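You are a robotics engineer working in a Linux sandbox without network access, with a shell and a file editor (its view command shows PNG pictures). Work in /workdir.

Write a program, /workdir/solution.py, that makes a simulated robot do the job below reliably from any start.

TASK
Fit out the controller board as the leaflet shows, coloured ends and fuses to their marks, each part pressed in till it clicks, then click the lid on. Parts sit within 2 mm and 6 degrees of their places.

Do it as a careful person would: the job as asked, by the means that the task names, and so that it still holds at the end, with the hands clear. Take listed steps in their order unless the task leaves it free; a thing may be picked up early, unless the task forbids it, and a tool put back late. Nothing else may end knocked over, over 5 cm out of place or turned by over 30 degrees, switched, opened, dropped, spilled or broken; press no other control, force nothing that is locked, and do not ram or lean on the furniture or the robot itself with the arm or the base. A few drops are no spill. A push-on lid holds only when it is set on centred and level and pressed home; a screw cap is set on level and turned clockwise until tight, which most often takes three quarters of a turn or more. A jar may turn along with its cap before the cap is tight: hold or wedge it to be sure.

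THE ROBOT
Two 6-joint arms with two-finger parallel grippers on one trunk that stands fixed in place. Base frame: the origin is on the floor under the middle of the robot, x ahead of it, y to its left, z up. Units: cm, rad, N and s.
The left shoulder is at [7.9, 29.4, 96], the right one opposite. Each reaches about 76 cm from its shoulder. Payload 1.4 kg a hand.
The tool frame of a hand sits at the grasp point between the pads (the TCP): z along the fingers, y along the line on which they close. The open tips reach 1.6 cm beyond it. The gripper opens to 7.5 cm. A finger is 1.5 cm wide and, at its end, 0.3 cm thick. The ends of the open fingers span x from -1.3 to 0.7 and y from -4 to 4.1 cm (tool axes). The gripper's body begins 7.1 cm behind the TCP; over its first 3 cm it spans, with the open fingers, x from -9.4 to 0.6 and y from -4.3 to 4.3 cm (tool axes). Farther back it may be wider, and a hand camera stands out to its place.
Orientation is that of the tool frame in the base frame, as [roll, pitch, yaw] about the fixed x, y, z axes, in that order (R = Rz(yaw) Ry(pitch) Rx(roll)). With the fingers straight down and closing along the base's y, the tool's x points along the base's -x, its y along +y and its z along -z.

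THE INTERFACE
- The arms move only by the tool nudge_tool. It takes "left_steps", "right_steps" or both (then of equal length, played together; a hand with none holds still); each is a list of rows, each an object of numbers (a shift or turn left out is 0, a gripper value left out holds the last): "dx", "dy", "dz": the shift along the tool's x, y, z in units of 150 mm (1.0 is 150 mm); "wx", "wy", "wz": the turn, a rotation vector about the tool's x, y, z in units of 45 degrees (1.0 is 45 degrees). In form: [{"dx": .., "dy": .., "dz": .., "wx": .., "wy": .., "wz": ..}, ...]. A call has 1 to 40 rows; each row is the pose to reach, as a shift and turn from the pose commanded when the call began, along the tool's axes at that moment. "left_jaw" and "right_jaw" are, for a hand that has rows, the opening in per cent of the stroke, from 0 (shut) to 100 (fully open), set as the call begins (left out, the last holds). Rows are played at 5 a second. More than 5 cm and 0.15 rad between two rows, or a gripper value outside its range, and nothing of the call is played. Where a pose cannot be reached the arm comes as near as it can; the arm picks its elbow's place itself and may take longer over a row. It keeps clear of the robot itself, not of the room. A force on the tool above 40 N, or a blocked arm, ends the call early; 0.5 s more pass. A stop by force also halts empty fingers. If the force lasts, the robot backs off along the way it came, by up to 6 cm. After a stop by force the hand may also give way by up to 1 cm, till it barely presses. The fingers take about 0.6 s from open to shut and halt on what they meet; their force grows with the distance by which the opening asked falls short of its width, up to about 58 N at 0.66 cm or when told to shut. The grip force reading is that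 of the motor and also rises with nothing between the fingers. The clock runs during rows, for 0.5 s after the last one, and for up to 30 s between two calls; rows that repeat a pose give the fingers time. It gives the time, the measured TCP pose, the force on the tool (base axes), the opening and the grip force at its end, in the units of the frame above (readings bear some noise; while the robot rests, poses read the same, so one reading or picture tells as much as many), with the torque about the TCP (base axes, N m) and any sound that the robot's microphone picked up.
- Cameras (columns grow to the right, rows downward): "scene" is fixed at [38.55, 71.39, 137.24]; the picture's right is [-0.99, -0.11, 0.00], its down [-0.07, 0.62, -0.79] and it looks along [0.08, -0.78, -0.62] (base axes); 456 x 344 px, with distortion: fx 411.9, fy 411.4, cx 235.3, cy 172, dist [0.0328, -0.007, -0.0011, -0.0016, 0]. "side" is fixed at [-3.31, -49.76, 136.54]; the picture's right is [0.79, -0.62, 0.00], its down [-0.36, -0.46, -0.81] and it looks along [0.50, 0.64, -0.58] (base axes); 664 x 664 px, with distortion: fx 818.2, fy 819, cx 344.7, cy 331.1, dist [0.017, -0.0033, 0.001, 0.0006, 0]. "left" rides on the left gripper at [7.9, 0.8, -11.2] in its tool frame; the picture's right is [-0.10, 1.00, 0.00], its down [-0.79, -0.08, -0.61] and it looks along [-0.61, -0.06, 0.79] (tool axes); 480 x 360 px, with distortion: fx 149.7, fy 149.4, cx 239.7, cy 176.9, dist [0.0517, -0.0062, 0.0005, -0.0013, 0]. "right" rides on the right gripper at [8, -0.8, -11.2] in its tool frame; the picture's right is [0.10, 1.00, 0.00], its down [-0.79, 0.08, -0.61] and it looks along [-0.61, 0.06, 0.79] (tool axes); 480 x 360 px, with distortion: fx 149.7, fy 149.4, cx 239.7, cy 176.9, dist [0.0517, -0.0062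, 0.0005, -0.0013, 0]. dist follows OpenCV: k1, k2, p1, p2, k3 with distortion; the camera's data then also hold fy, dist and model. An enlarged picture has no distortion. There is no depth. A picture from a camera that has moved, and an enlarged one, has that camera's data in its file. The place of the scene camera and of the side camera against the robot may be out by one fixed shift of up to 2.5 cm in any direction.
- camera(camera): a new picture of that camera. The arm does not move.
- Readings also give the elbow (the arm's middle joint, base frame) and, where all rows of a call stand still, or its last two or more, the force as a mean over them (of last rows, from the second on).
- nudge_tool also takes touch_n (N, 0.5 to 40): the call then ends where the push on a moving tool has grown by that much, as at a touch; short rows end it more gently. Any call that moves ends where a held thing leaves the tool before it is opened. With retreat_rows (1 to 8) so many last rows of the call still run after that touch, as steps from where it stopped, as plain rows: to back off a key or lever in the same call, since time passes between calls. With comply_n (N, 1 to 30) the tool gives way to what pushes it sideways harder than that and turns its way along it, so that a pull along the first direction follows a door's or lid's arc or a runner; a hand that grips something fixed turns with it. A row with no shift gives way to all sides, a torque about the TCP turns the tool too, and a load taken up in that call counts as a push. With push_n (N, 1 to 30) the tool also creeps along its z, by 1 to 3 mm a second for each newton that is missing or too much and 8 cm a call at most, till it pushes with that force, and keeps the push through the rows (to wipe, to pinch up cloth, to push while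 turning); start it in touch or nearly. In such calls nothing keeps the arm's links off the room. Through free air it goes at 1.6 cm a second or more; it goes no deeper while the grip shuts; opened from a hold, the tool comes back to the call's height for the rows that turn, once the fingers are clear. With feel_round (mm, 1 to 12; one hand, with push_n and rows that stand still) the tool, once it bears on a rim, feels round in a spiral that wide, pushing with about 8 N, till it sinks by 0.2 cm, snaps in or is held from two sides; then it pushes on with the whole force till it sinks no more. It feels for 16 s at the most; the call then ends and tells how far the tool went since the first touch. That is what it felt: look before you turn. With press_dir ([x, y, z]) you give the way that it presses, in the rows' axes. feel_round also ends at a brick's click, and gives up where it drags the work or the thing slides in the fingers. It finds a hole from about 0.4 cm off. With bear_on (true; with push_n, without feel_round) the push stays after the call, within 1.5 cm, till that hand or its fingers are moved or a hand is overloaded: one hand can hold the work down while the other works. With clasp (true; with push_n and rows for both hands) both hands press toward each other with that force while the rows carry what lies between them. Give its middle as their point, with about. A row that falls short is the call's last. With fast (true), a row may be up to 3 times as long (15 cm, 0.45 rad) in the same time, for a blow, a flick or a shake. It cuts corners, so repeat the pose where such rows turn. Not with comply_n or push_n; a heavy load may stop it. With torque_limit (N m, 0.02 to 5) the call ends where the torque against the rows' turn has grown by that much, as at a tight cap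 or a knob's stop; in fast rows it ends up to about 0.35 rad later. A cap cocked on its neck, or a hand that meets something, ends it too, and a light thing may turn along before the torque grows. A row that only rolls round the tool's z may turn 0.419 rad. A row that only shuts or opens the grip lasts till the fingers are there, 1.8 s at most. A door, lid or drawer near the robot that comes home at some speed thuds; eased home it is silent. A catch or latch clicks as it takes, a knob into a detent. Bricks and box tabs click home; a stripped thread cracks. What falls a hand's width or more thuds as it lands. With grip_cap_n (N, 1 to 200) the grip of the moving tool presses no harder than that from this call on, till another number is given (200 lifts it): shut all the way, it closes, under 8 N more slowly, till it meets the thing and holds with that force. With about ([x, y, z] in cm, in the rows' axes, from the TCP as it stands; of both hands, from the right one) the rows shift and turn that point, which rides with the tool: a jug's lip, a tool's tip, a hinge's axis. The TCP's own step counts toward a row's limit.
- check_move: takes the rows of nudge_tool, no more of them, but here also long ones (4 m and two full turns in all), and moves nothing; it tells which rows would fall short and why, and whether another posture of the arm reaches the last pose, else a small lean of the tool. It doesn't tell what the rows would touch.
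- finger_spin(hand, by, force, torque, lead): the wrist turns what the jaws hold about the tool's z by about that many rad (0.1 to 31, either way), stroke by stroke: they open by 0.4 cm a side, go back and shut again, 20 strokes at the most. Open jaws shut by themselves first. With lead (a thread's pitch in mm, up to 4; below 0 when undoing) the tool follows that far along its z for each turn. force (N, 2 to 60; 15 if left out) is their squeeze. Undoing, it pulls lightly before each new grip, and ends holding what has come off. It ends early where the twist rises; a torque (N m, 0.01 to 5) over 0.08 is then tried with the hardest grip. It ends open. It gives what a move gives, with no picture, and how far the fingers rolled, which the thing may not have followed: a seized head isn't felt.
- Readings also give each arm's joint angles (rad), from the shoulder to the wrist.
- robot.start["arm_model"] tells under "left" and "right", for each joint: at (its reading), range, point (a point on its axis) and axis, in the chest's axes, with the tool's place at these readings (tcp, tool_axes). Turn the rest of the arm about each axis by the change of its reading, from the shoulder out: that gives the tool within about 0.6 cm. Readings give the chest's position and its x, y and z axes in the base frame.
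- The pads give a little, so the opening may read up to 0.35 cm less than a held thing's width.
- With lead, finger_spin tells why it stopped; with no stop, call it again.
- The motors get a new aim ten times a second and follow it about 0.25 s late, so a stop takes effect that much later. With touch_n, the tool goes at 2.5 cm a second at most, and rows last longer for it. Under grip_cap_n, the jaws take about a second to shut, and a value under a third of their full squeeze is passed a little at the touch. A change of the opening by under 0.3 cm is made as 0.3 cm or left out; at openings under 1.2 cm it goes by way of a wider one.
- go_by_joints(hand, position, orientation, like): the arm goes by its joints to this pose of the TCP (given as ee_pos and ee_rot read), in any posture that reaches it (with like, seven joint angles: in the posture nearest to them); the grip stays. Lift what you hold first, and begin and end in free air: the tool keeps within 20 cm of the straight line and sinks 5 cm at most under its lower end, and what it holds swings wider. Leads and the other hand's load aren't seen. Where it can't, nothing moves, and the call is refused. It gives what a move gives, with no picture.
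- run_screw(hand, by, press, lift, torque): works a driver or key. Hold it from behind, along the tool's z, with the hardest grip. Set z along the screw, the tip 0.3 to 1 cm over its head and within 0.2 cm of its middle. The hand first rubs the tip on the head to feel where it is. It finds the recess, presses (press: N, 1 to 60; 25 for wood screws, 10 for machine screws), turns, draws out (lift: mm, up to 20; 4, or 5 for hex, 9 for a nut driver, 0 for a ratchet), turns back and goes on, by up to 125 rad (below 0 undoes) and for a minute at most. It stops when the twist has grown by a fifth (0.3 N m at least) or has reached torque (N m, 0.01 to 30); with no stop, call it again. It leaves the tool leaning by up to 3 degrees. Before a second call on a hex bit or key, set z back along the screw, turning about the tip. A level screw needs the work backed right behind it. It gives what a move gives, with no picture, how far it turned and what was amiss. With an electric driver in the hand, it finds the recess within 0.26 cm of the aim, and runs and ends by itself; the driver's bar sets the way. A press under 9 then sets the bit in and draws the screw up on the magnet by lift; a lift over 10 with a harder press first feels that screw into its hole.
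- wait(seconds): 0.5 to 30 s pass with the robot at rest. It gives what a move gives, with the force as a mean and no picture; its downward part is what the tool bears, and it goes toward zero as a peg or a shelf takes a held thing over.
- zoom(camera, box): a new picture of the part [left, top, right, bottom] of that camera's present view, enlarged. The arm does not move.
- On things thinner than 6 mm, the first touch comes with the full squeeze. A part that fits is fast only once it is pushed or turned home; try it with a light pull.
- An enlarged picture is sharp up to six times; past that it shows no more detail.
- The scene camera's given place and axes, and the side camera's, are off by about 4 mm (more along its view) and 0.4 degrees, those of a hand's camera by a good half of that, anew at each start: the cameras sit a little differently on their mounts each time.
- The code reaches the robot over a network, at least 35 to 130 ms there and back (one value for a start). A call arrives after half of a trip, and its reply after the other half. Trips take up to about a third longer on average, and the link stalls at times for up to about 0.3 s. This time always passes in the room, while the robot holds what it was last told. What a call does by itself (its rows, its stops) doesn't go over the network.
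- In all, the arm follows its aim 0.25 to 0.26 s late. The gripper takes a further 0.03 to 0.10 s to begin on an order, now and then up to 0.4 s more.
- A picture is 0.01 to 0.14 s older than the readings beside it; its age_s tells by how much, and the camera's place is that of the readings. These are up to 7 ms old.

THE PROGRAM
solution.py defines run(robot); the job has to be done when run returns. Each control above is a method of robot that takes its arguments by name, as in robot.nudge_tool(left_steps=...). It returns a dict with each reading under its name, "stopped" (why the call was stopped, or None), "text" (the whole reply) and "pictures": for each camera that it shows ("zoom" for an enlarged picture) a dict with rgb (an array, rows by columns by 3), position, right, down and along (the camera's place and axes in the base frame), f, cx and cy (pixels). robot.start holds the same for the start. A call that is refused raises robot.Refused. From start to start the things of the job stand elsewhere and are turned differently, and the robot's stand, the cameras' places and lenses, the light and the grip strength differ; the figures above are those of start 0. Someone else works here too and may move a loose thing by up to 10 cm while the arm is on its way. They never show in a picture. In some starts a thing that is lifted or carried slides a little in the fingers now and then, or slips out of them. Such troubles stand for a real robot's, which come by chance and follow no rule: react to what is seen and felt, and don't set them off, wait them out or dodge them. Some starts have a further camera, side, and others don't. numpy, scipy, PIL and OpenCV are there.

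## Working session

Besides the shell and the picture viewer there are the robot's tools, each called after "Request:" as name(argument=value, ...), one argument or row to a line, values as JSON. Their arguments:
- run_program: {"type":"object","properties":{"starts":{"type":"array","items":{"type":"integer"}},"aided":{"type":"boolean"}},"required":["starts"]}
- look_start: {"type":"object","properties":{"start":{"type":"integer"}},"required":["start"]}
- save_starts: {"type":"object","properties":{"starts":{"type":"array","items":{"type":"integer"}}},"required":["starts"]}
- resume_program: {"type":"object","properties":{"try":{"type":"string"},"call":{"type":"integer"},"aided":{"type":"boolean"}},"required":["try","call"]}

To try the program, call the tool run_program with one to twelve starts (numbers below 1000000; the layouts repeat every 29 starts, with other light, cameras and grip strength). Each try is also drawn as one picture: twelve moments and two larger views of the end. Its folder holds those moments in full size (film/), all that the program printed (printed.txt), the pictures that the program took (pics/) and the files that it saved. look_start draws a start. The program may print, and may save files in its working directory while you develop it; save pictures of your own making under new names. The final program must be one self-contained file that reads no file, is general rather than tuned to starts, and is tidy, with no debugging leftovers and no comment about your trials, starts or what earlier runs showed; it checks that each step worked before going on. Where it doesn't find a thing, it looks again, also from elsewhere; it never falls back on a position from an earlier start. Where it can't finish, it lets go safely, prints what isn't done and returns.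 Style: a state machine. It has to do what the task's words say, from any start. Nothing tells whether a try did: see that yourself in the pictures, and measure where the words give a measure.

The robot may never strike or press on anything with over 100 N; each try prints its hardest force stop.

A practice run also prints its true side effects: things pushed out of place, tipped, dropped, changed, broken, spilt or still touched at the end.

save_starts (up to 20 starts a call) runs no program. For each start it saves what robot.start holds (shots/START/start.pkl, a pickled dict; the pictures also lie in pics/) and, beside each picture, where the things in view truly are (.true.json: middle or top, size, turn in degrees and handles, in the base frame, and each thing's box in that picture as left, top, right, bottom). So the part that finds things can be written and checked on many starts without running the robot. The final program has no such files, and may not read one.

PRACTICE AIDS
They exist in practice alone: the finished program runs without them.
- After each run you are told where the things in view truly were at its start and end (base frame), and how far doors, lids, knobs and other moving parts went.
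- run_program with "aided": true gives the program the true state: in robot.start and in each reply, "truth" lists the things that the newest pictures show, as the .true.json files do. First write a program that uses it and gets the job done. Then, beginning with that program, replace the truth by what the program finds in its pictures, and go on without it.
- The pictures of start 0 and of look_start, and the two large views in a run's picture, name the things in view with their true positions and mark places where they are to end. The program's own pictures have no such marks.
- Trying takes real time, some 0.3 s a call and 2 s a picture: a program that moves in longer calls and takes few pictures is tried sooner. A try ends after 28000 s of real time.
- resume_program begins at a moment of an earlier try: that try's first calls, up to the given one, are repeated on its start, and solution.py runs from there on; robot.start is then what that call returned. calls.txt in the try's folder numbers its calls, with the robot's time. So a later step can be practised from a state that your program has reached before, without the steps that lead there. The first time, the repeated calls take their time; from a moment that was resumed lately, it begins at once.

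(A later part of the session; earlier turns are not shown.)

```bash
cd /workdir && cat src/a_geom.py src/c_vision.py src/c_wseek.py
```

```text
"""Fit out the controller board: drivers, fuses, terminal blocks, relay, radio, then the lid.

Lengths are in cm and angles in rad.  A pose is a 4 x 4 matrix; a twist is a shift
followed by a rotation vector.
"""
import collections
import contextlib
import itertools

import cv2
import numpy as np
from scipy.spatial.transform import Rotation

DEG = np.pi / 180
inv = np.linalg.inv
norm = np.linalg.norm


# ----------------------------------------------------------------------------- geometry

def rotation(vector):
    return cv2.Rodrigues(np.array(vector, float))[0]


def rotation_vector(matrix):
    return Rotation.from_matrix(matrix[:3, :3]).as_rotvec()


def pose(turn=None, place=(0, 0, 0)):
    T = np.eye(4)
    if turn is not None:
        T[:3, :3] = turn
    T[:3, 3] = place
    return T


def shift(x=0.0, y=0.0, z=0.0):
    return pose(None, (x, y, z))


def spin(x=0.0, y=0.0, z=0.0):
    return pose(rotation((x, y, z)))


def twisted(twist):
    return pose(rotation(twist[3:]), twist[:3])


def twist_of(T):
    return np.r_[T[:3, 3], rotation_vector(T)]


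def adjoint(T):
    """Takes a twist in the axes of pose T to the axes that T is given in."""
    A = np.zeros((6, 6))
    A[:3, :3] = A[3:, 3:] = T[:3, :3]
    A[:3, 3:] = np.cross(T[:3, 3], T[:3, :3].T).T
    return A


def apply(T, points):
    return np.asarray(points, float) @ T[:3, :3].T + T[:3, 3]


def yaw_of(T):
    return np.arctan2(T[1, 0] - T[0, 1], T[0, 0] + T[1, 1])


def tilt_of(T):
    return np.arccos(np.clip(T[2, 2], -1, 1))


def wrap(angle):
    return (angle + np.pi) % (2 * np.pi) - np.pi


def flat_pose(x, y, z, yaw):
    return pose(rotation((0, 0, yaw)), (x, y, z))


def between(A, B, part):
    """The pose that part of the straight way from A to B."""
    turn = rotation(part * rotation_vector(B[:3, :3] @ A[:3, :3].T))
    return pose(turn @ A[:3, :3], A[:3, 3] + part * (B[:3, 3] - A[:3, 3]))


def around(point, radius):
    return point + radius * np.r_[np.eye(3), -np.eye(3)]


def doubt(place, turn_deg):
    """Covariance of a twist from its standard deviations."""
    return np.diag(np.r_[np.broadcast_to(place, 3), np.broadcast_to(turn_deg, 3) * DEG] ** 2.0)


def weights(place, turn_deg):
    return inv(doubt(place, turn_deg))


# ----------------------------------------------------------------------------- vision

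def tone(rgb):
    """Two hue coordinates that shade hardly changes, and the brightness, all logarithmic."""
    c = np.log(np.asarray(rgb, np.float32) + 14)
    r, g, b = c[..., 0], c[..., 1], c[..., 2]
    return np.stack([(r - g) * 0.707, (2 * b - r - g) * 0.408, c.max(-1)], -1)


PAINT_TONES = tone([PAINTS[name] for name in PAINT_NAMES])
MATT = np.isin(PAINT_NAMES, ("pink", "wood"))


def likeness(seen, paint):
    """How well tones suit a paint (index), 0 to 1, allowing for glare and shade."""
    want = PAINT_TONES[paint]
    hue = want[..., :2]
    strength = (hue ** 2).sum(-1)
    gain = np.clip((seen[..., :2] * hue).sum(-1) / (strength + 1e-4), np.where(MATT[paint], 0.9, 0.6), 1.7)
    off = ((seen[..., :2] - gain[..., None] * hue) ** 2).sum(-1) / (np.where(MATT[paint], 0.05, 0.13) ** 2 + 0.02 * strength)
    light = seen[..., 2] - want[..., 2]
    off = off + ((light - np.clip(light, -0.9, 0.55)) / 0.3) ** 2
    return np.exp(-0.5 * off)


class View:
    """An undistorted picture.  Its pose is the best belief of where the camera stood."""

    def __init__(self, picture, camera_pose):
        self.rgb, self.pose = picture["rgb"].astype(np.float32), camera_pose
        self.f, self.centre = picture["f"], np.array([picture["cx"], picture["cy"]])
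        self.size = np.array(self.rgb.shape[1::-1])

    def project(self, points):
        """Pixels of points given in the camera's axes."""
        return points[..., :2] / np.maximum(points[..., 2:], 0.05) * self.f + self.centre

    def sample(self, pixels):
        flat = pixels.reshape(len(pixels), -1, 2).astype(np.float32)
        out = cv2.remap(self.rgb, flat, None, cv2.INTER_LINEAR, borderMode=cv2.BORDER_REPLICATE)
        return out.reshape(*pixels.shape[:-1], 3)

    def inside(self, pixels, margin=0):
        return ((pixels >= margin) & (pixels <= self.size - 1 - margin)).all(-1)


def picture_pose(picture):
    u, _, vt = np.linalg.svd(np.c_[picture["right"], picture["down"], picture["along"]])
    return pose(u @ vt, picture["position"])


def cast(view, bodies, pixels):
    """What the pixels see of bodies, (shape, pose in the camera's axes): body, face and paint."""
    rays = np.c_[(pixels - view.centre) / view.f, np.ones(len(pixels))]
    nearest = np.zeros(len(pixels))
    body, face = np.full((2, len(pixels)), -1)
    paint = np.full(len(pixels), UNKNOWN)
    u, v = pixels.T
    for number, (shape, T) in enumerate(bodies):
        corners = apply(T, shape.corners)
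        outline = view.project(corners)
        low, high = outline.min(1), outline.max(1)
        normals = shape.normals @ T[:3, :3].T
        offsets = shape.offsets + normals @ T[:3, 3]
        shown = (high > pixels.min(0)).all(1) & (low < pixels.max(0)).all(1)
        shown &= (corners[..., 2].max(1) > 0) & (offsets < 0).any(1)
        for s in np.flatnonzero(shown):
            at = np.flatnonzero((u >= low[s, 0]) & (u <= high[s, 0]) & (v >= low[s, 1]) & (v <= high[s, 1]))
            if not len(at):
                continue
            closeness = rays[at] @ (normals[s] / (offsets[s, :, None] + 1e-12)).T
            front = np.flatnonzero(offsets[s] < 0)
            enter = closeness[:, front].min(1)
            hit = (enter >= closeness[:, offsets[s] >= 0].max(1, initial=0)) & (enter > nearest[at])
            at, side = at[hit], front[closeness[hit][:, front].argmin(1)]
            nearest[at], body[at], face[at], paint[at] = enter[hit], number, 6 * s + side, shape.paints[s]
    return body, face, paint


class Edges:
    """Points on those edges of a shape that a view should show."""

    def __init__(self, view, shape, T, others=(), spacing=5.0):
        corners = apply(T, shape.corners)
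        facing = shape.offsets + (shape.normals @ T[:3, :3].T) @ T[:3, 3] < 0
        ends = corners[:, EDGE_CORNERS]
        pixels = view.project(ends)
        length = norm(pixels[:, :, 1] - pixels[:, :, 0], axis=-1)
        usable = facing[:, EDGE_FACES].any(-1) & shape.tracked & (ends[..., 2].min(-1) > 1) & (length > 5)
        solid, edge = np.nonzero(usable)
        counts = np.clip(length[usable] / spacing, 1, 40).astype(int)
        part = np.concatenate([(np.arange(n) + 0.7) / (n + 0.4) for n in counts] + [[]])
        solid, edge = np.repeat(solid, counts), np.repeat(edge, counts)
        along = (pixels[solid, edge, 1] - pixels[solid, edge, 0]) / length[solid, edge, None]
        across = along[:, ::-1] * (1, -1)
        points = shape.edge_points(solid, edge, part)
        at = view.project(apply(T, points))
        keep = np.flatnonzero(view.inside(at, 4))
        paint = np.zeros((0, 2, 3), int)
        if len(keep):
            sides = np.outer((-1, 1), np.linspace(0.4, shape.finest, 3))
            probes = at[keep, None, None] + across[keep, None, None] * sides[..., None]
            body, face, paint = (a.reshape(-1, 2, 3) for a in cast(view, [(shape, T), *others], probes.reshape(-1, 2)))
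            look = paint * 6 + face % 6
            own = ((body[..., 0] == 0) & (face[..., 0] // 6 == solid[keep, None])).any(1)
            good = own & (paint == paint[..., :1]).all((1, 2))
            crease = (look == look[..., :1]).all((1, 2)) & (look[:, 0, 0] != look[:, 1, 0])
            good &= (paint[:, 0, 0] != paint[:, 1, 0]) | (crease & shape.creased[solid[keep]])
            good &= ~np.isin(paint, DARK).all((1, 2))
            keep, paint = keep[good], paint[good]
        self.solid, self.edge, self.part = solid[keep], edge[keep], part[keep]
        self.points = shape.edge_points(self.solid, self.edge, self.part, inv(T)[:3, 3])
        self.at, self.along, self.across = view.project(apply(T, self.points)), along[keep], across[keep]
        self.paints = paint[..., 0]

    def search(self, view, reach):
        """Colour steps within reach (px) across each point: their offsets and how well they suit."""
        steps = np.arange(-reach - 4, reach + 5)
        grid = (self.at[:, None, None] + self.across[:, None, None] * steps[:, None, None]
                + self.along[:, None, None] * np.array([-1.5, -0.5, 0.5, 1.5])[:, None])
        strip = view.sample(grid).mean(2)
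        strip = (strip[:, :-2] + 2 * strip[:, 1:-1] + strip[:, 2:]) / 4
        slope = norm(strip[:, 3:-1] - strip[:, 1:-3], axis=-1)
        before, here, after = slope[:, :-2], slope[:, 1:-1], slope[:, 2:]
        peak = (here > before) & (here >= after)
        offsets = steps[4:-4] + np.where(peak, 0.5 * (before - after) / (before - 2 * here + after - 1e-6), 0)
        one, two = tone(strip[:, 1:-5]), tone(strip[:, 5:-1])
        first, second = self.paints[:, :1], self.paints[:, 1:]
        suits = (np.where(first == UNKNOWN, 1 - 0.9 * likeness(one, second), likeness(one, first))
                 * np.where(second == UNKNOWN, 1 - 0.9 * likeness(two, first), likeness(two, second)))
        change = (two - one) * (1, 1, 0.6)
        contrast = norm(change, axis=-1) + 1e-6
        wanted = (PAINT_TONES[second] - PAINT_TONES[first]) * (1, 1, 0.6)
        sense = (change * wanted).sum(-1) / (contrast * (norm(wanted, axis=-1) + 1e-6))
        known = (first != second) & (first != UNKNOWN) & (second != UNKNOWN)
        suits = np.where(known, np.clip(sense, 0, 1) ** 2 * (0.15 + 0.85 * np.sqrt(suits)), 0.7 * suits)
        return offsets, peak * suits * contrast ** 2 / (contrast ** 2 + 0.15 ** 2) * here ** 2 / (here ** 2 + 6.0 ** 2)

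    def offsets_at(self, view, T):
        """How far across its edge each point has moved at pose T, and the rates of that per twist."""
        seen = apply(T, self.points)
        moved = ((view.project(seen) - self.at) * self.across).sum(1)
        rate = np.c_[self.across, -(self.across * seen[:, :2]).sum(1) / seen[:, 2]] * view.f / seen[:, 2:]
        rate = rate @ T[:3, :3]
        return moved, np.c_[rate, np.cross(self.points, rate)]


class Fit:
    """A shape's pose in a camera's axes, its information matrix, and the share of edges found."""

    def __init__(self, T, information=np.zeros((6, 6)), share=0.0, count=0):
        self.T, self.information, self.share, self.count = T, information, share, count
        self.pull, self.found = np.zeros(6), False


def slide(view, shape, T, others, reach, spacing):
    """Move a shape across the picture, by up to reach (px), to where most of its edges show."""
    edges = Edges(view, shape, T, others, spacing)
    if len(edges.at) < 8:
        return T
    blur = 1.0 + reach / 25
    span = int(reach * 1.42) + 2
    merit = cv2.GaussianBlur(edges.search(view, span)[1].astype(np.float32), (0, 1), blur)
    line = np.arange(-reach, reach + 0.1, blur)
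    moves = np.stack(np.meshgrid(line, line), -1).reshape(-1, 2)
    total = np.take_along_axis(merit, np.rint(edges.across @ moves.T).astype(int) + span, 1).sum(0)
    best = moves[np.argmax(total * (1 - 0.1 * (moves ** 2).sum(1) / reach ** 2))]
    depth = np.median(apply(T, edges.points)[:, 2])
    return shift(*(best * depth / view.f)) @ T


def fit(view, shape, guess, prior, others=(), reach=0.0, bands=(7.0, 3.0, 1.2), start=None):
    """Fit a shape to a view from a guess that has the information matrix prior.

    It is first sought within reach (cm); its edges are then drawn to the picture's within
    ever narrower bands (px).  others are bodies that hide it or lie behind it.
    """
    T = guess if start is None else start
    if reach:
        T = slide(view, shape, T, others, min(reach * view.f / norm(T[:3, 3]), 110), 1.5 * shape.spacing)
    for band in bands:
        edges = Edges(view, shape, T, others, shape.spacing)
        if len(edges.at) < 8:
            return Fit(guess)
        offsets, merit = edges.search(view, int(2.5 * band) + 1)
        for width in band * np.array([1, 1, 0.8, 0.65, 0.5, 0.5]):
            moved, rates = edges.offsets_at(view, T)
            gaps = offsets - moved[:, None]
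            pull = merit * np.exp(-0.5 * (gaps / width) ** 2)
            total = pull.sum(1)
            gap = (pull * gaps).sum(1) / (total + 1e-9)
            trust = total / (total + 0.15) / (width ** 2 + 0.5)
            information = rates.T @ (rates * trust[:, None])
            step = np.linalg.solve(information + prior, rates.T @ (trust * gap) - prior @ twist_of(inv(guess) @ T))
            T = T @ twisted(step)
    found = (merit * (abs(gaps) < 1.3)).max(1) > 0.12
    return Fit(T, information, found.mean(), found.sum())


def measure(view, shape, guess, spread, others, least):
    """Fit a shape from a guess with that spread.  It is found if the least share of its edges shows;
    its information then allows for the errors of the shape, which tell most along the line of sight."""
    prior = inv(spread + doubt(0.03, 0.1))
    reach = 0.25 + 2.5 * np.sqrt(np.linalg.eigvalsh(spread[:3, :3])[-1])
    best = fit(view, shape, guess, prior, others, reach, (7, 4, 2, 1.2))
    if best.share < 0.75:
        rivals = [fit(view, shape, guess, prior, others, 0, bands) for bands in ((10, 6, 3, 2, 1.2), (3, 2, 1.2))]
        sight = guess[:3, :3].T @ guess[:3, 3] / norm(guess[:3, 3])
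        depth = np.sqrt(sight @ spread[:3, :3] @ sight)
        rivals += [fit(view, shape, guess, prior, others, reach, (7, 4, 2, 1.2), guess @ shift(*sight * depth * step))
                   for step in (-2, -1, 1, 2) if depth > 0.8]
        best = max(best, *rivals, key=lambda f: f.count * f.share)
    best.found = best.share >= least and best.count >= 14
    ray = best.T[:3, :3].T @ best.T[:3, 3]
    blur = 0.6 * norm(ray) / (view.f * min(2 * np.sqrt(np.prod((shape.high - shape.low)[:2])), 6.0))
    floor = doubt(0.008, 0.1)
    floor[:3, :3] += np.outer(ray, ray) * blur ** 2
    temper = inv(np.eye(6) + best.information @ floor)
    best.pull = temper @ (best.information + prior) @ twist_of(inv(guess) @ best.T)
    best.information = temper @ best.information
    return best


class Patch(View):
    """A square of the table from a view, redrawn as if that camera had looked straight down.

    It tells how much better each paint explains a pixel than the table and the known bodies do.
    """

    def __init__(self, view, middle, half, cell, bodies=()):
        self.pose, self.cell = pose(np.diag([1.0, -1.0, -1.0]), view.pose[:3, 3]), cell
        below = apply(inv(self.pose), middle)
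        count = int(2 * half / cell)
        self.f, self.centre = below[2] / cell, (count - 1) / 2 - below[:2] / cell
        source = view.project(apply(inv(view.pose), self.ground(pixel_grid(2 * count) / 2 - 0.25)))
        self.rgb = cv2.resize(view.sample(source), (count, count), interpolation=cv2.INTER_AREA)
        self.tones = tone(self.rgb)
        expected = cast(view, bodies, source[::2, ::2].reshape(-1, 2))[2].reshape(count, count)
        brush = np.ones((int(1.0 / cell) | 1,) * 2)
        near = {paint: cv2.dilate(np.uint8(expected == paint), brush) for paint in set(expected.flat) - {UNKNOWN}}
        self.shown = view.inside(source[::2, ::2]) & (near.get(PAINT_NAMES.index("finger"), 0) == 0)
        self.usual = np.max([likeness(self.tones, PAINT_NAMES.index("wood")),
                             *(where * likeness(self.tones, paint) for paint, where in near.items())], 0)
        self.gains = {}

    def ground(self, pixels):
        flat = (pixels - self.centre) * self.cell
        return apply(self.pose, np.concatenate([flat, np.full_like(flat[..., :1], self.f * self.cell)], -1))

    def gain(self, paint):
        if paint not in self.gains:
            odds = (0.1 + likeness(self.tones, paint)) / (0.1 + self.usual)
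            self.gains[paint] = np.float32(self.shown * np.log(odds) / np.log(11))
        return self.gains[paint]

    def hints(self, shape, most):
        """Pixels around which a shape's colours gather."""
        paints = set(shape.paints[shape.tracked[:, 0]]) - set(NEUTRAL)
        radius = np.sqrt(np.prod((shape.high - shape.low)[:2])) / self.cell / 2
        heat = cv2.GaussianBlur(np.max([self.gain(paint) for paint in paints], 0).clip(0), (0, 0), 0.6 * radius)
        peaks = (heat == cv2.dilate(heat, np.ones((int(2 * radius) | 1,) * 2))) & (heat > 0.2)
        return np.argwhere(peaks)[np.argsort(-heat[peaks])[:most], ::-1]

    def match(self, shape, rest, pixel):
        """Slide a shape, lying as rest, around a pixel: the area (cm2) and share that it explains, and where."""
        middle = apply(rest, (shape.low + shape.high) / 2)
        eye = self.pose[:3, 3]
        ray = self.ground(pixel) - eye
        T = shift(*(eye + ray * (middle[2] - eye[2]) / ray[2] - middle)[:2]) @ rest
        outline = self.project(apply(inv(self.pose) @ T, shape.corners)).reshape(-1, 2)
        count = int(np.ptp(outline, axis=0).max()) + 2
        slack = count // 4 + 1
        corner = np.floor(outline.min(0))
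        paints = cast(self, [(shape, inv(self.pose) @ T)], corner + pixel_grid(count).reshape(-1, 2))[2].reshape(count, count)
        total = np.zeros((2 * slack + 1,) * 2)
        for paint in set(paints.flat) - {UNKNOWN}:
            window = cv2.getRectSubPix(self.gain(paint), (count + 2 * slack,) * 2, tuple(corner + (count - 1) / 2))
            total += cv2.matchTemplate(window, np.float32(paints == paint), cv2.TM_CCORR)
        down, right = np.subtract(np.unravel_index(total.argmax(), total.shape), slack) * self.cell
        return Match(total.max() * self.cell ** 2, total.max() / max((paints != UNKNOWN).sum(), 1), shift(right, -down) @ T)

    def seek(self, shape, rests, step, most):
        """The best match at each hint, over the ways to lie and over turns by step, best first."""
        found = []
        for pixel in self.hints(shape, most):
            best = max((self.match(shape, spin(z=yaw) @ rest, pixel)
                        for rest in rests for yaw in np.arange(0, 2 * np.pi, step)), key=lambda m: m.area)
            for fine in (step / 3, step / 9):
                pixel = self.project(apply(inv(self.pose) @ best.pose, (shape.low + shape.high) / 2))
                best = max((self.match(shape, spin(z=yaw) @ best.pose, pixel) for yaw in (-fine, 0, fine)), key=lambda m: m.area)
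            found.append(best)
        return sorted(found, key=lambda m: -m.area)


Match = collections.namedtuple("Match", "area share pose")


def pixel_grid(count):
    return np.stack(np.meshgrid(np.arange(count), np.arange(count)), -1).astype(float)
```

```bash
cd /workdir && cat src/e_belief.py src/f_arm.py; cat dev/trace.py dev/lib.py
```

```text
# ----------------------------------------------------------------------------- belief

class Belief:
    """One Kalman filter over the arms' calibration and the poses of all things."""

    def __init__(self):
        self.covariance = np.zeros((0, 0))
        self.blocks = []

    def add(self, covariance, correct):
        """A new block of unknowns; correct is called with each change of their estimate."""
        span = slice(len(self.covariance), len(self.covariance) + len(covariance))
        self.covariance = np.pad(self.covariance, (0, len(covariance)))
        self.covariance[span, span] = covariance
        self.blocks.append((span, correct))
        return span

    def fade(self, span, keep, added):
        """Keep only that share of what is known of each unknown, and add new doubt."""
        keep = np.broadcast_to(keep, len(added))
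        self.covariance[span] *= keep[:, None]
        self.covariance[:, span] *= keep
        self.covariance[span, span] += added

    def rates(self, span, rates=np.eye(6)):
        full = np.zeros((len(rates), len(self.covariance)))
        full[:, span] = rates
        return full

    def spread(self, rates):
        return rates @ self.covariance @ rates.T

    def update(self, predict, information, pull):
        """Take in a measured pose, given as its information matrix and that times its surprise.

        predict gives that pose as it is believed to be, and its rates.
        """
        guess, done = predict()[0], np.zeros(len(self.covariance))
        for _ in range(3):
            T, rates = predict()
            cross = self.covariance @ rates.T
            gain = cross @ inv(np.eye(6) + information @ rates @ cross)
            step = gain @ (pull + information @ (rates @ done - twist_of(inv(guess) @ T))) - done
            done += step
            for span, correct in self.blocks:
                correct(step[span])
        self.covariance -= gain @ information @ cross.T
        self.covariance = (self.covariance + self.covariance.T) / 2


def evidence(spread, information, pull):
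    """The log likelihood of a measurement, up to a constant, of a pose that has that spread."""
    blend = np.eye(len(pull)) + information @ spread
    return 0.5 * (pull @ spread @ np.linalg.solve(blend, pull) - np.linalg.slogdet(blend)[1])


class Frame:
    """An uncertain pose, in the room or relative to a parent such as a hand."""

    def __init__(self, belief, local, covariance, parent=None):
        self.belief, self.local, self.parent = belief, local, parent
        self.span = belief.add(covariance, self.correct)

    def correct(self, step):
        self.local = self.local @ twisted(step)

    @property
    def pose(self):
        return self.local if self.parent is None else self.parent.pose @ self.local

    def rates(self):
        """The twist of this frame per unknown of the belief."""
        own = self.belief.rates(self.span)
        return own if self.parent is None else own + adjoint(inv(self.local)) @ self.parent.rates()

    def seen_from(self, other):
        T = inv(other.pose) @ self.pose
        return T, self.rates() - adjoint(inv(T)) @ other.rates()

    def place(self, parent, local, covariance):
        self.parent, self.local = parent, local
        self.belief.fade(self.span, 0.0, covariance)

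    def loosen(self, covariance):
        self.belief.fade(self.span, 1.0, covariance)


class Thing(Frame):
    """A frame with a shape.  It has no parent while its whereabouts are unknown."""

    def __init__(self, belief, shape, kind=None):
        super().__init__(belief, np.eye(4), doubt(1, 1))
        self.shape, self.kind = shape, kind

    @property
    def middle(self):
        return apply(self.pose, (self.shape.low + self.shape.high) / 2)

    def corners(self, margin=0.0):
        size = self.shape.high - self.shape.low
        return apply(self.pose, self.shape.low + size / 2 + CORNER_SIGNS * (size / 2 + margin))


# ----------------------------------------------------------------------------- arms

STROKE = 7.5
GRIP_FORCE = 40
PINCH = np.array([-0.05, 0.0, 0.85])
OFFSET_SPREAD = np.array([0.7, 1.0, 1.0, 4.0, 2.0, 2.0]) * DEG
PLAY_SPREAD = np.array([0.13, 0.15, 0.15, 0.3, 0.3, 0.3]) * DEG
FRICTION_LAG = np.array([0.05, 0.25, 0.1, 0.42, 0.42, 0.58]) * DEG
GIVE_PER_N_CM = np.array([0.14, 0.14, 0.14, 3.8, 4.0, 5.3]) * DEG / 100


class Interrupted(Exception):
    """A move was cut short."""


class Arm:
    """An arm with its gripper and camera.  Its pose is the belief of where the tool truly is."""

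    def __init__(self, rig, side):
        self.rig, self.side, self.belief = rig, side, rig.belief
        self.chain = Chain(rig.robot.start, side)
        self.command, self.adrift = self.reading(), False
        self.angles = self.chain.joints(self.command)
        self.errors = np.zeros(15)
        self.span = self.belief.add(np.diag(np.r_[1.5, 0.7, 0.7, OFFSET_SPREAD, PLAY_SPREAD] ** 2), self.correct)
        self.lens = rig.robot.start["pictures"][side]
        self.camera = Frame(self.belief, inv(self.command) @ picture_pose(self.lens), doubt(0.3, 0.3), self)
        self.correct(self.errors)

    def correct(self, step):
        """The errors are a shift of the whole arm, lasting joint offsets and passing ones."""
        self.errors = self.errors + step
        T, self.joint_rates = self.chain.forward(self.angles + self.errors[3:9] + self.errors[9:])
        self.pose = shift(*self.errors[:3]) @ T

    def rates(self):
        shifts = np.r_[self.pose[:3, :3].T, np.zeros((3, 3))]
        return self.belief.rates(self.span, np.c_[shifts, self.joint_rates, self.joint_rates])

    def read(self, name):
        return self.rig.readings[f"{self.side}_{name}"]

    def reading(self):
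        return pose(Rotation.from_euler("xyz", self.read("ee_rot")).as_matrix(), self.read("ee_pos"))

    @property
    def opening(self):
        return self.read("grip_width")

    @property
    def push(self):
        """The upward force on the tool."""
        return self.rig.readings.get(f"{self.side}_mean force", self.read("wrist_force"))[2]

    def follow(self):
        """Take in a new reading; the passing errors are forgotten as the arm moves on."""
        angles = self.chain.joints(self.reading())
        travel = abs(angles - self.angles).max()
        keep = np.exp(-min(travel / 0.02, 0.12) - travel / 0.5)
        self.angles = angles
        self.belief.fade(self.span, np.r_[np.ones(9), np.full(6, keep)],
                         np.diag(np.r_[np.full(3, 0.03 ** 2 * travel), PLAY_SPREAD ** 2 * 0.2 * travel,
                                       PLAY_SPREAD ** 2 * (1 - keep ** 2)]))
        self.correct(np.r_[np.zeros(9), (keep - 1) * self.errors[9:]])

    def slack(self, goals):
        return self.chain.slack(shift(*-self.errors[:3]) @ goals, self.errors[3:9])

    def angles_for(self, goal):
        return self.chain.joints(self.chain.bent(shift(*-self.errors[:3]) @ goal)) - self.errors[3:9] - self.errors[9:]

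    def aim(self, goal):
        """The command that brings the tool to goal, with a lead against each joint's friction."""
        angles = self.angles_for(goal)
        return self.chain.forward(angles + FRICTION_LAG * np.tanh(3 * (angles - self.angles) / FRICTION_LAG))[0]

    def play(self, commands, opening=None, **options):
        """Command one pose after another; tell whether the arm could follow them all.

        A stop sets the commands of both hands to where they are at that moment.
        """
        units = np.r_[15.0, 15.0, 15.0, np.full(3, np.pi / 4)]
        rows = [dict(zip(("dx", "dy", "dz", "wx", "wy", "wz"), map(float, twist_of(inv(self.command) @ T) / units)))
                for T in commands]
        options[f"{self.side}_steps"] = rows
        if opening is not None:
            options[f"{self.side}_jaw"] = float(np.clip(100 * opening / STROKE, 0, 100))
        idle = self.rig.other(self)
        resting = idle.reading()
        reply = self.rig.take(self.rig.robot.nudge_tool(**options))
        self.command = commands[-1]
        if reply["stopped"]:
            self.command, self.adrift, idle.command = self.reading(), True, resting
            raise Interrupted(self)
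        followed = "out of reach" not in reply["text"]
        self.adrift |= not followed
        return followed

    def way(self, start, end, pace):
        """Eased rows, of pace (cm) at most, straight for the pads and within the wrist's range."""
        first, last = self.chain.joints(start), self.chain.joints(end)
        gap = apply(end, PINCH) - apply(start, PINCH)
        knots = [start] + [self.chain.forward(first + u * (last - first))[0] for u in (0.25, 0.5, 0.75)] + [end]
        if abs(last - first).max() < 0.5:
            knots = [start, end]
        turn = max(norm(rotation_vector(inv(A) @ B)) for A, B in zip(knots, knots[1:])) * (len(knots) - 1)
        count = int(1.5 * max(norm(gap) / pace, turn / 0.14, abs(last - first).max() / 0.14)) + 1
        rows = []
        for u in np.arange(1, count + 1) / count:
            eased = u * u * (3 - 2 * u)
            knot = min(int(eased * (len(knots) - 1)), len(knots) - 2)
            turned = between(knots[knot], knots[knot + 1], eased * (len(knots) - 1) - knot)
            rows.append(pose(turned[:3, :3], apply(start, PINCH) + eased * gap) @ shift(*-PINCH))
        return rows

    def glide(self, *commands, pace=2.5, hold=1, **options):
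        """Command straight moves from one pose to the next."""
        commands = [self.chain.bent(T) for T in commands]
        rows = [self.chain.bent(row) for A, B in zip((self.command, *commands), commands) for row in self.way(A, B, pace)]
        rows += rows[-1:] * hold
        while rows:
            followed, rows = self.play(rows[:40], **options), rows[40:]
            if not followed:
                self.settle()
                rows = rows and self.way(self.command, rows[0], pace) + rows

    def move(self, goal, **options):
        self.glide(self.aim(goal), **options)

    def rise(self, height, **options):
        self.move(shift(z=height) @ self.pose, pace=1.0, **options)
        if self.adrift:
            self.settle()

    def settle(self):
        """Shake the joints free of friction, so that the reading tells the command that a stop has left."""
        self.command = self.reading()
        swings = np.r_[np.linspace(3, 0, 28) * np.tile((1, 1, -1, -1), 7), 0, 0]
        self.play([self.chain.forward(self.angles + swing * FRICTION_LAG)[0] for swing in swings])
        self.command, self.adrift = self.reading(), False

    def touch_down(self, steps):
        """Go down step by step until something bears the tool."""
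        free = self.push
        for step in steps:
            self.glide(shift(z=-step) @ self.command, pace=0.3, hold=3)
            if self.push > max(free, 0) + 2.5:
                break

    def grip(self, opening, rows=4):
        self.play([self.command] * rows, opening, grip_cap_n=GRIP_FORCE)

    def bear(self, goal, point, force):
        """Keep the tool at goal while the soft joints push it straight down through a point.

        A slight side force circles meanwhile, which frees a part that binds.
        """
        angles = self.angles_for(goal)
        levers = (adjoint(shift(*-point) @ self.pose) @ self.joint_rates)[:3]
        sways = (0.4 + 0.06 * force) * np.r_[np.linspace(1, 0.3, 12), 0, 0, 0] * np.exp(1j * np.pi / 3 * np.arange(15))
        rows = [self.chain.forward(angles + GIVE_PER_N_CM * ((sway.real, sway.imag, -force) @ levers))[0] for sway in sways]
        self.play(self.way(self.command, rows[-1], 0.6) + rows)

    def snap(self, points):
        """An enlarged picture from the hand's camera that takes in those points."""
        whole = np.array(self.lens["rgb"].shape[1::-1])
        seen = apply(inv(self.camera.pose), points)
        rays = seen[:, :2] / np.maximum(seen[:, 2:], 1.0)
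        squares = np.minimum((rays ** 2).sum(1, keepdims=True), 3.0)
        k1, k2 = self.lens.get("dist", (0, 0))[:2]
        pixels = rays * (1 + k1 * squares + k2 * squares ** 2) * self.lens["f"] + (self.lens["cx"], self.lens["cy"])
        size = np.rint(whole * np.clip((np.ptp(pixels, axis=0) / whole).max(), 1 / 6, 1))
        corner = np.clip(np.rint((pixels.min(0) + pixels.max(0) - size) / 2), 0, whole - size)
        box = [int(v) for v in (*corner, *(corner + size))]
        return View(self.rig.robot.zoom(camera=self.side, box=box)["pictures"]["zoom"], self.camera.pose)


class Rig:
    """The robot, its latest readings, and the belief about it and the things before it."""

    def __init__(self, robot):
        self.robot, self.readings = robot, robot.start
        self.belief = Belief()
        self.arms = [Arm(self, side) for side in ("left", "right")]
        self.things = []
        self.clicks = 0

    def other(self, arm):
        return self.arms[arm is self.arms[0]]

    def add(self, shape, kind=None):
        self.things.append(Thing(self.belief, shape, kind))
        return self.things[-1]

    def known(self, *but):
        return [thing for thing in self.things if thing.parent and thing not in but]

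    def take(self, reply):
        self.readings = reply
        self.clicks += any(sound in str(reply.get("heard")) for sound in ("snap", "click"))
        for arm in self.arms:
            arm.follow()
        return reply

    def bodies(self, arm, but=None):
        """All that an arm's camera may see, its own hand first, in that camera's axes."""
        eye = inv(arm.camera.pose)
        return ([(finger_shape(one.opening), eye @ one.pose) for one in (arm, self.other(arm))]
                + [(thing.shape, eye @ thing.pose) for thing in self.known(but)])

    def observe(self, arm, view, thing, least=0.45, jump=None, only_jump=False):
        """Fit a thing near where it is believed to be and, if it shows, update the belief.

        jump is the covariance of a move that it may have made; it counts if the picture speaks for it.
        """
        guess, rates = thing.seen_from(arm.camera)
        spread = self.belief.spread(rates)
        wide = spread if jump is None else spread + jump
        seen = measure(view, thing.shape, guess, wide, self.bodies(arm, thing), least)
        if seen.found:
            if evidence(wide, seen.information, seen.pull) > evidence(spread, seen.information, seen.pull) + 3:
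                thing.loosen(jump)
            elif only_jump:
                return seen
            self.belief.update(lambda: thing.seen_from(arm.camera), seen.information, seen.pull)
        return seen

    def observe_fingers(self, arm):
        """Learn from a picture of the fingers how the camera sits on the hand."""
        view = arm.snap(around(arm.pose[:3, 3], 5.5))
        rates = -adjoint(arm.camera.local) @ self.belief.rates(arm.camera.span)
        seen = measure(view, *self.bodies(arm)[0], self.belief.spread(rates), (), 0.55)
        if seen.found:
            self.belief.update(lambda: (inv(arm.camera.local), rates), seen.information, seen.pull)
        return seen


# ---- dev tracing
import re, pickle, time, sys, traceback
np.set_printoptions(precision=2, suppress=True, linewidth=200)
LOG=[]
def say(*a): LOG.append(' '.join(str(x) for x in a))
def tw(T):
    t=twist_of(T); return '[%5.2f %5.2f %5.2f|%4.1f %4.1f %4.1f]'%(*t[:3],*t[3:]/DEG)
def extra(r):
    return ' / '.join(l for l in r['text'].split('\n') if l and not l.startswith(('left_','right_','chest','time','left joints','right joints')))
class Rec:
    def __init__(s, robot):
        s.robot=robot; s.start=robot.start; s.Refused=robot.Refused; s.log=[]; s.truth=robot.start.get('truth'); s.npic=0
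    def strip(s,r):
        r=dict(r); r['pictures']={k:{a:b for a,b in p.items() if a!='rgb'} for k,p in (r.get('pictures') or {}).items()}; return r
    def __getattr__(s,n):
        def f(**k):
            r=getattr(s.robot,n)(**k); s.log.append((n,k,s.strip(r)))
            if r.get('truth'): s.truth=r['truth']
            if r.get('pictures'): s.npic+=1
            elif n=='nudge_tool':
                h='left' if 'left_steps' in k else 'right'
                s.last='F%s w%.2f'%(np.array(r.get(h+'_mean force',r[h+'_wrist_force'])).round(0),r[h+'_grip_width'])
                if extra(r) and not re.fullmatch("stops so far[^/]*",extra(r)): say('    !',len(s.log),extra(r)[:200])
            return r
        return f
    def save(s): pickle.dump((s.strip(s.start),s.log),open('rec.pkl','wb'))
JOB=[None]
def _trace(name):
    f=getattr(Job,name)
    def g(self):
        JOB[0]=self; say(' ',name,'#%d'%len(self.rig.robot.log)); r=f(self)
        t=self.transfer
        if name=='choose' and t and r.__name__=='approach':
            say('==',t.part.kind.name,t.arm.side,'head %d lean %d cost %.1f'%(round(yaw_of(t.grasp.tool@inv(DOWN))/DEG),round(t.grasp.lean/DEG),t.cost),'at',t.part.pose[:3,3].round(1),'to','slot' if t.slot else 'tray',(t.ground.pose@t.goal)[:2,3].round(1))
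        return r
    g.__name__=name; setattr(Job,name,g)
_n=list(Job.__dict__)
for n in _n[_n.index('calibrate'):]:
    if not n.startswith('_'): _trace(n)
_obs=Rig.observe
def _observe(self,arm,view,thing,*a,**k):
    f=_obs(self,arm,view,thing,*a,**k); j=JOB[0]
    s='    p%d %s %.2f/%d%s'%(self.robot.npic,thing.kind.name[:5] if thing.kind else 'board' if thing is j.scene.board else 'other',f.share,f.count,'' if f.found else ' MISS')
    if thing is j.part and j.transfer:
        G=j.transfer.grasp.tool
        if thing.parent is j.scene.table: s+=' tool'+tw(inv(thing.pose)@j.arm.pose@inv(G))
        else:
            if j.aim and norm(j.offset()[:2,3])<3: s+=' off'+tw(shift(*j.aim.aside)@j.offset())+(' aim%s'%j.aim.aside.round(2) if j.aim.misses else '')
            if thing.parent is j.arm: s+=' held'+tw(G@thing.local)
        s+=' '+self.robot.last
    elif thing is not j.scene.board or not j.transfer: s+=' at(%.1f %.1f %.2f %.0f)'%(*thing.pose[:3,3],yaw_of(thing.pose)/DEG)
    if LOG[-1].startswith('    p%d '%self.robot.npic): LOG[-1]+=s[s.index(' ',5):]
    else: say(s)
    return f
Rig.observe=_observe
_of=Rig.observe_fingers
def _ofn(self,arm):
    f=_of(self,arm); say('    p%d fingers %.2f/%d'%(self.robot.npic,f.share,f.count),arm.camera.local[:3,3]); return f
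Rig.observe_fingers=_ofn
_run=run
def run(robot):
    robot=Rec(robot); t0=time.process_time()
    try: _run(robot)
    except Exception: say(traceback.format_exc()); raise
    finally:
        say('cpu',time.process_time()-t0,'pics',robot.npic)
        if type(robot.robot).__name__!='Replay': robot.save(); open('trace.txt','w').write('\n'.join(LOG)+'\n')

OBS=[]
_obs2=Rig.observe
def _name(j,t):
    if t.kind: return t.kind.name+('+' if t.shape is not t.kind.shape else '')
    return 'board' if t is j.scene.board else 'tray' if t is j.scene.tray else 'holder'
def _observe2(self,arm,view,thing,*a,**k):
    j=JOB[0]; eye=inv(arm.camera.pose); g,r=thing.seen_from(arm.camera)
    o=dict(pic=self.robot.npic,call=len(self.robot.log),name=_name(j,thing),guess=g,spread=self.belief.spread(r),cam=arm.camera.pose,side=arm.side,
      others=[('fingers',eye@one.pose,one.opening) for one in (arm,self.other(arm))]+[(_name(j,t),eye@t.pose,t.parent is j.scene.board) for t in self.known(thing)],
      state=[l for l in LOG if re.match(r'  \w+ #',l)][-1].split()[0],held=thing.parent in self.arms,mine=thing is j.part)
    f=_obs2(self,arm,view,thing,*a,**k)
    o.update(T=f.T,share=f.share,count=f.count,found=f.found,after=thing.seen_from(arm.camera)[0]); OBS.append(o); return f
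Rig.observe=_observe2
_save=Rec.save
def _save2(s): _save(s); pickle.dump(OBS,open('obs.pkl','wb'))
Rec.save=_save2
import sys,glob,os,json,pickle,time
sys.path.insert(0,'/workdir/dev')
from u import load
from PIL import Image
from types import SimpleNamespace as NS
exec(compile(''.join(open(f).read() for f in sorted(glob.glob('/workdir/src/*.py'))),'solution.py','exec'))
np.set_printoptions(precision=2,suppress=True,linewidth=200)
_s=open('/workdir/dev/pm.py').read(); exec(_s[_s.index('def tpose'):])
def pics(d): return sorted([f for f in glob.glob(d+'/pics/*.png') if not os.path.basename(f).startswith('000_')],key=lambda f:int(os.path.basename(f).split('_')[0]))
LAY=pickle.load(open('/workdir/dev/layouts.pkl','rb'))
def xyy(T): return '(%.1f %.1f %.2f %.0f)'%(*T[:3,3],yaw_of(T)/DEG)
def SH():
    S={k.name:k.shape for k in (DRIVER,TERMINAL,RELAY,RADIO,LID,*FUSES.values())}
    S.update({k.name+'+':k.upright for k in FUSES.values()}); S.update(board=board_shape(),tray=tray_shape(),holder=Shape(holder_solids())); return S
SHAPES=SH()
def obs(d):
    O=pickle.load(open(d+'/obs.pkl','rb')); fs=pics(d)
    return [NS(file=fs[o['pic']-1],run=d,**o) for o in O]
def vw(o): return View(load(o.file),o.cam)
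def oth(o): return [(finger_shape(x),T) if n=='fingers' else (SHAPES[n],T) for n,T,x in o.others]
def tws(T):
    t=twist_of(T); return '[%5.2f %5.2f %5.2f|%4.1f %4.1f %4.1f]'%(*t[:3],*t[3:]/DEG)
```

```bash
cd /workdir && grep -n "radio" runs/028_start185/trace.txt | tail -40 | cut -c1-220; wc -l runs/028_start185/trace.txt; tail -5 runs/028_start185/printed.txt
```

```text
469:    p275 radio 0.72/228 tool[ 0.10  0.43  3.98| 0.7  0.4  0.1] F[ 0. -1.  2.] w3.03
471:    p276 radio 0.64/228 tool[-0.01  0.26  1.69| 0.3  0.2  0.2] F[-2. -1.  2.] w3.03
472:    p277 radio 0.63/225 tool[ 0.05  0.07  0.47|-0.1  0.0  0.2] F[-0. -1.  2.] w3.03
473:    p278 radio 0.62/217 tool[ 0.00 -0.03 -0.09|-0.2  0.1  0.2] F[-1. -1.  2.] w3.03
475:    p279 radio 0.82/219 held[-0.01  0.05  0.18|-0.0 -0.3 -0.1] F[ 1.  1. -3.] w1.72
478:    p281 radio 0.95/278 off[ 0.01 -0.12  1.39|-0.2  0.0  0.0] held[-0.02  0.04  0.05|-0.1 -0.2 -0.0] F[-0. -0.  2.] w1.68
481:    p282 radio 0.01/5 MISS tool[-0.01 -0.09  3.19| 0.2  0.2  0.0] F[ 1.  1. -2.] w2.58
482:    p283 radio 0.03/9 MISS tool[ 0.21 -0.90  8.24| 9.1  5.2 60.6] F[ 5.  3. -1.] w7.50
486:    p313 radio 0.00/0 MISS tool[ 3.09  9.55 19.88|-9.3 -3.8 43.2] F[-5.  7. -3.] w7.50
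487:    p316 radio 0.21/54 MISS tool[-25.27 -57.08 19.88|-8.6  6.2 -73.2] F[-5.  7. -3.] w7.50
488:    p317 radio 0.04/8 MISS tool[60.37 -0.57 19.88|-9.3 -4.1 46.5] F[-5.  7. -3.] w7.50
489:    p322 radio 0.08/23 MISS tool[ 2.81 14.14 19.95| 7.0  4.3 64.9] F[-5. -2. -2.] w7.50
490:    p331 radio 0.03/10 MISS tool[ 2.79 14.15 19.95| 7.0  4.3 64.9] F[-5. -2. -2.] w7.50
491:    p350 radio 0.01/2 MISS tool[-1.20  1.58 19.91|-9.7 -3.6 39.8] F[-2.  5. -2.] w7.50
492:    p354 radio 0.07/9 MISS tool[62.10 -7.14 19.91|-9.8 -3.0 33.2] F[-2.  5. -2.] w7.50
493:    p377 radio 0.05/7 MISS tool[-11.71 -8.58 19.89|-0.1 15.7 -179.2] F[-6.  5. -3.] w7.50
494:    p378 radio 0.06/13 MISS tool[ 3.96 37.90 19.89|-8.1 -7.3 83.2] F[-6.  5. -3.] w7.50
495:    p380 radio 0.06/14 MISS tool[ 9.71 -51.76 19.89|-9.9  1.9 -23.2] F[-6.  5. -3.] w7.50
496:    p384 radio 0.07/16 MISS tool[ 3.95 37.87 19.89|-8.1 -7.3 83.2] F[-6.  5. -3.] w7.50
497:    p386 radio 0.05/6 MISS tool[-4.94 -9.07 19.89|-0.1 15.7 -179.2] F[-6.  5. -3.] w7.50
507:    p399 radio 0.00/0 MISS tool[ 5.21  9.52 19.91|-9.3 -4.0 46.7] F[-6.  5. -3.] w7.50
508:    p401 radio 0.04/5 MISS tool[ 6.80 -52.98 19.91|-9.7  2.3 -26.5] F[-6.  5. -3.] w7.50
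509:    p407 radio 0.00/0 MISS tool[ 4.73 10.69 19.91|-9.1 -4.6 53.3] F[-6.  5. -3.] w7.50
510:    p410 radio 0.05/9 MISS tool[59.22 10.10 19.91|-9.1 -4.9 56.7] F[-6.  5. -3.] w7.50
511:    p411 radio 0.08/22 MISS tool[-23.56 -57.89 19.91|-8.5  6.3 -73.0] F[-6.  5. -3.] w7.50
512:    p412 radio 0.07/9 MISS tool[-2.67 -53.39 19.91|-9.5  3.2 -36.4] F[-6.  5. -3.] w7.50
513:    p423 radio 0.04/5 MISS tool[23.48 -20.62 20.04| 6.6  6.0 85.9] F[-5. -3. -2.] w7.50
514:    p442 radio 0.07/5 MISS tool[54.65 -3.76 19.71|-9.2 -4.7 53.3] F[-5.  7. -3.] w7.50
515:    p448 radio 0.02/3 MISS tool[ 1.13  4.85 19.71|-8.8 -5.8 66.6] F[-5.  7. -3.] w7.50
516:    p452 radio 0.06/7 MISS tool[62.82 -3.16 19.71|-9.6 -3.2 36.7] F[-5.  7. -3.] w7.50
517:    p455 radio 0.13/12 MISS tool[53.51 23.09 19.71|-8.8 -5.8 66.6] F[-5.  7. -3.] w7.50
518:    p473 radio 0.11/10 MISS tool[26.70 -24.76 20.03| 7.3  4.0 61.9] F[-4. -1. -1.] w7.50
519:    p482 radio 0.07/15 MISS tool[12.65 -50.46 19.75|-9.9  1.7 -20.0] F[-7.  5. -3.] w7.50
520:    p493 radio 0.06/12 MISS tool[12.43 -50.75 19.75|-9.9  1.7 -20.0] F[-7.  5. -3.] w7.50
521:    p495 radio 0.05/17 MISS tool[ 7.83 58.08 19.75|-5.2 -11.4 129.6] F[-7.  5. -3.] w7.50
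522:    p496 radio 0.24/59 MISS tool[43.53 41.29 19.75|-7.3 -8.8 99.7] F[-7.  5. -3.] w7.50
523:    p498 radio 0.08/9 MISS tool[44.05 18.24 19.75|-7.5 -8.5 96.4] F[-7.  5. -3.] w7.50
524:    p506 radio 0.08/6 MISS tool[-23.76 -23.40 20.02| 7.5 -3.8 -56.8] F[-1. -1.  0.] w7.50
525:    p516 radio 0.08/6 MISS tool[-23.79 -23.45 20.02| 7.5 -3.8 -56.8] F[-1. -1.  0.] w7.50
526:    p517 radio 0.13/13 MISS tool[16.59 -24.78 20.02| 8.0 -0.1 -3.5] F[-1. -1.  0.] w7.50
531 runs/028_start185/trace.txt
Stopped: no radio module can be found and brought to its place.
Not fitted: radio module, lid
```

```bash
cd /workdir && sed -n 455,485p runs/028_start185/trace.txt | cut -c1-220; cat v/pp.py; python3 v/pp.py runs/028_start185 3 480 280 281 282 283 284 285
```

```text
    p267 board 0.76/205 relay 0.82/70 off[-0.04  0.13  0.50| 0.1  0.1 -0.1] aim[-0.01  0.  ] held[-0.30 -0.01  0.25|-0.1  0.7  0.2] F[-2.  0.  3.] w2.23
    p268 board 0.74/202 relay 0.81/69 off[-0.05  0.13  0.44| 0.3  0.4 -0.1] aim[-0.01  0.  ] held[-0.30 -0.01  0.25|-0.1  0.7  0.2] F[ 3. -2.  9.] w2.23
    p269 board 0.74/203 relay 0.85/71 off[-0.05  0.11  0.42| 0.2  0.1 -0.1] aim[-0.01  0.  ] held[-0.30 -0.01  0.25|-0.1  0.7  0.2] F[ 2. -1. 11.] w2.23
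    p270 board 0.72/209 relay 0.84/71 off[-0.05  0.09  0.38| 0.2  0.3 -0.1] aim[-0.01  0.  ] held[-0.30 -0.01  0.25|-0.1  0.7  0.2] F[ 2. -1. 17.] w2.23
    p271 board 0.76/217 relay 0.90/80 off[-0.02  0.06  0.22| 0.2  0.0  0.0] aim[-0.01  0.  ] held[-0.30 -0.01  0.25|-0.1  0.7  0.2] F[-1.  0. 16.] w2.23
    p272 board 0.76/216 relay 0.82/55 off[-0.03  0.06  0.17| 0.2 -0.0  0.0] aim[-0.01  0.  ] held[-0.29 -0.01  0.25|-0.1  0.7  0.2] F[-2.  1. 21.] w2.23
    ! 627 heard: snap
    p273 board 0.75/210 relay 0.87/73 off[-0.01  0.04 -0.07| 0.2  0.1  0.0] aim[-0.01  0.  ] held[-0.29 -0.01  0.25|-0.1  0.7  0.2] F[ 3. -1. 20.] w2.23
  release #628
  inspect #631
    p274 board 0.80/251 relay 0.95/127 off[ 0.03  0.03  0.01|-0.1  0.9 -0.2] aim[-0.01  0.  ] F[ 3. -1. -3.] w3.13
  choose #632
== radio module right head 90 lean 10 cost 2.6 at [ 41.1 -16.1  74.5] to tray [41.7 -8.8]
  approach #632
    p275 radio 0.72/228 tool[ 0.10  0.43  3.98| 0.7  0.4  0.1] F[ 0. -1.  2.] w3.03
  straddle #635
    p276 radio 0.64/228 tool[-0.01  0.26  1.69| 0.3  0.2  0.2] F[-2. -1.  2.] w3.03
    p277 radio 0.63/225 tool[ 0.05  0.07  0.47|-0.1  0.0  0.2] F[-0. -1.  2.] w3.03
    p278 radio 0.62/217 tool[ 0.00 -0.03 -0.09|-0.2  0.1  0.2] F[-1. -1.  2.] w3.03
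  take #641
    p279 radio 0.82/219 held[-0.01  0.05  0.18|-0.0 -0.3 -0.1] F[ 1.  1. -3.] w1.72
  carry #644
  set_down #645
    p281 radio 0.95/278 off[ 0.01 -0.12  1.39|-0.2  0.0  0.0] held[-0.02  0.04  0.05|-0.1 -0.2 -0.0] F[-0. -0.  2.] w1.68
  release #653
  inspect #655
    p282 radio 0.01/5 MISS tool[-0.01 -0.09  3.19| 0.2  0.2  0.0] F[ 1.  1. -2.] w2.58
    p283 radio 0.03/9 MISS tool[ 0.21 -0.90  8.24| 9.1  5.2 60.6] F[ 5.  3. -1.] w7.50
  lose #658
  forget #658
  search #658
# pp.py run cols cell i j k / a:b:c  -> v/a.png montage of pictures by number (1-based)
import sys,glob,os
from PIL import Image, ImageDraw
d,cols,s=sys.argv[1],int(sys.argv[2]),int(sys.argv[3])
fs=sorted([f for f in glob.glob(d+'/pics/*.png') if not os.path.basename(f).startswith('000_')],key=lambda f:int(os.path.basename(f).split('_')[0]))
idx=[]
for a in sys.argv[4:]: idx+=list(range(*map(int,a.split(':')))) if ':' in a else [int(a)]
idx=[i if i>0 else len(fs)+1+i for i in idx]
ims=[Image.open(fs[i-1]).convert('RGB') for i in idx]; ims=[im.resize((s,int(im.size[1]*s/im.size[0])),Image.LANCZOS) for im in ims]
h=max(im.size[1] for im in ims); W=Image.new('RGB',(s*cols,h*((len(ims)+cols-1)//cols)))
for i,im in enumerate(ims):
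    ImageDraw.Draw(im).text((2,2),str(idx[i]),fill=(255,255,0)); W.paste(im,((i%cols)*s,(i//cols)*h))
W.save('/workdir/v/a.png')
```

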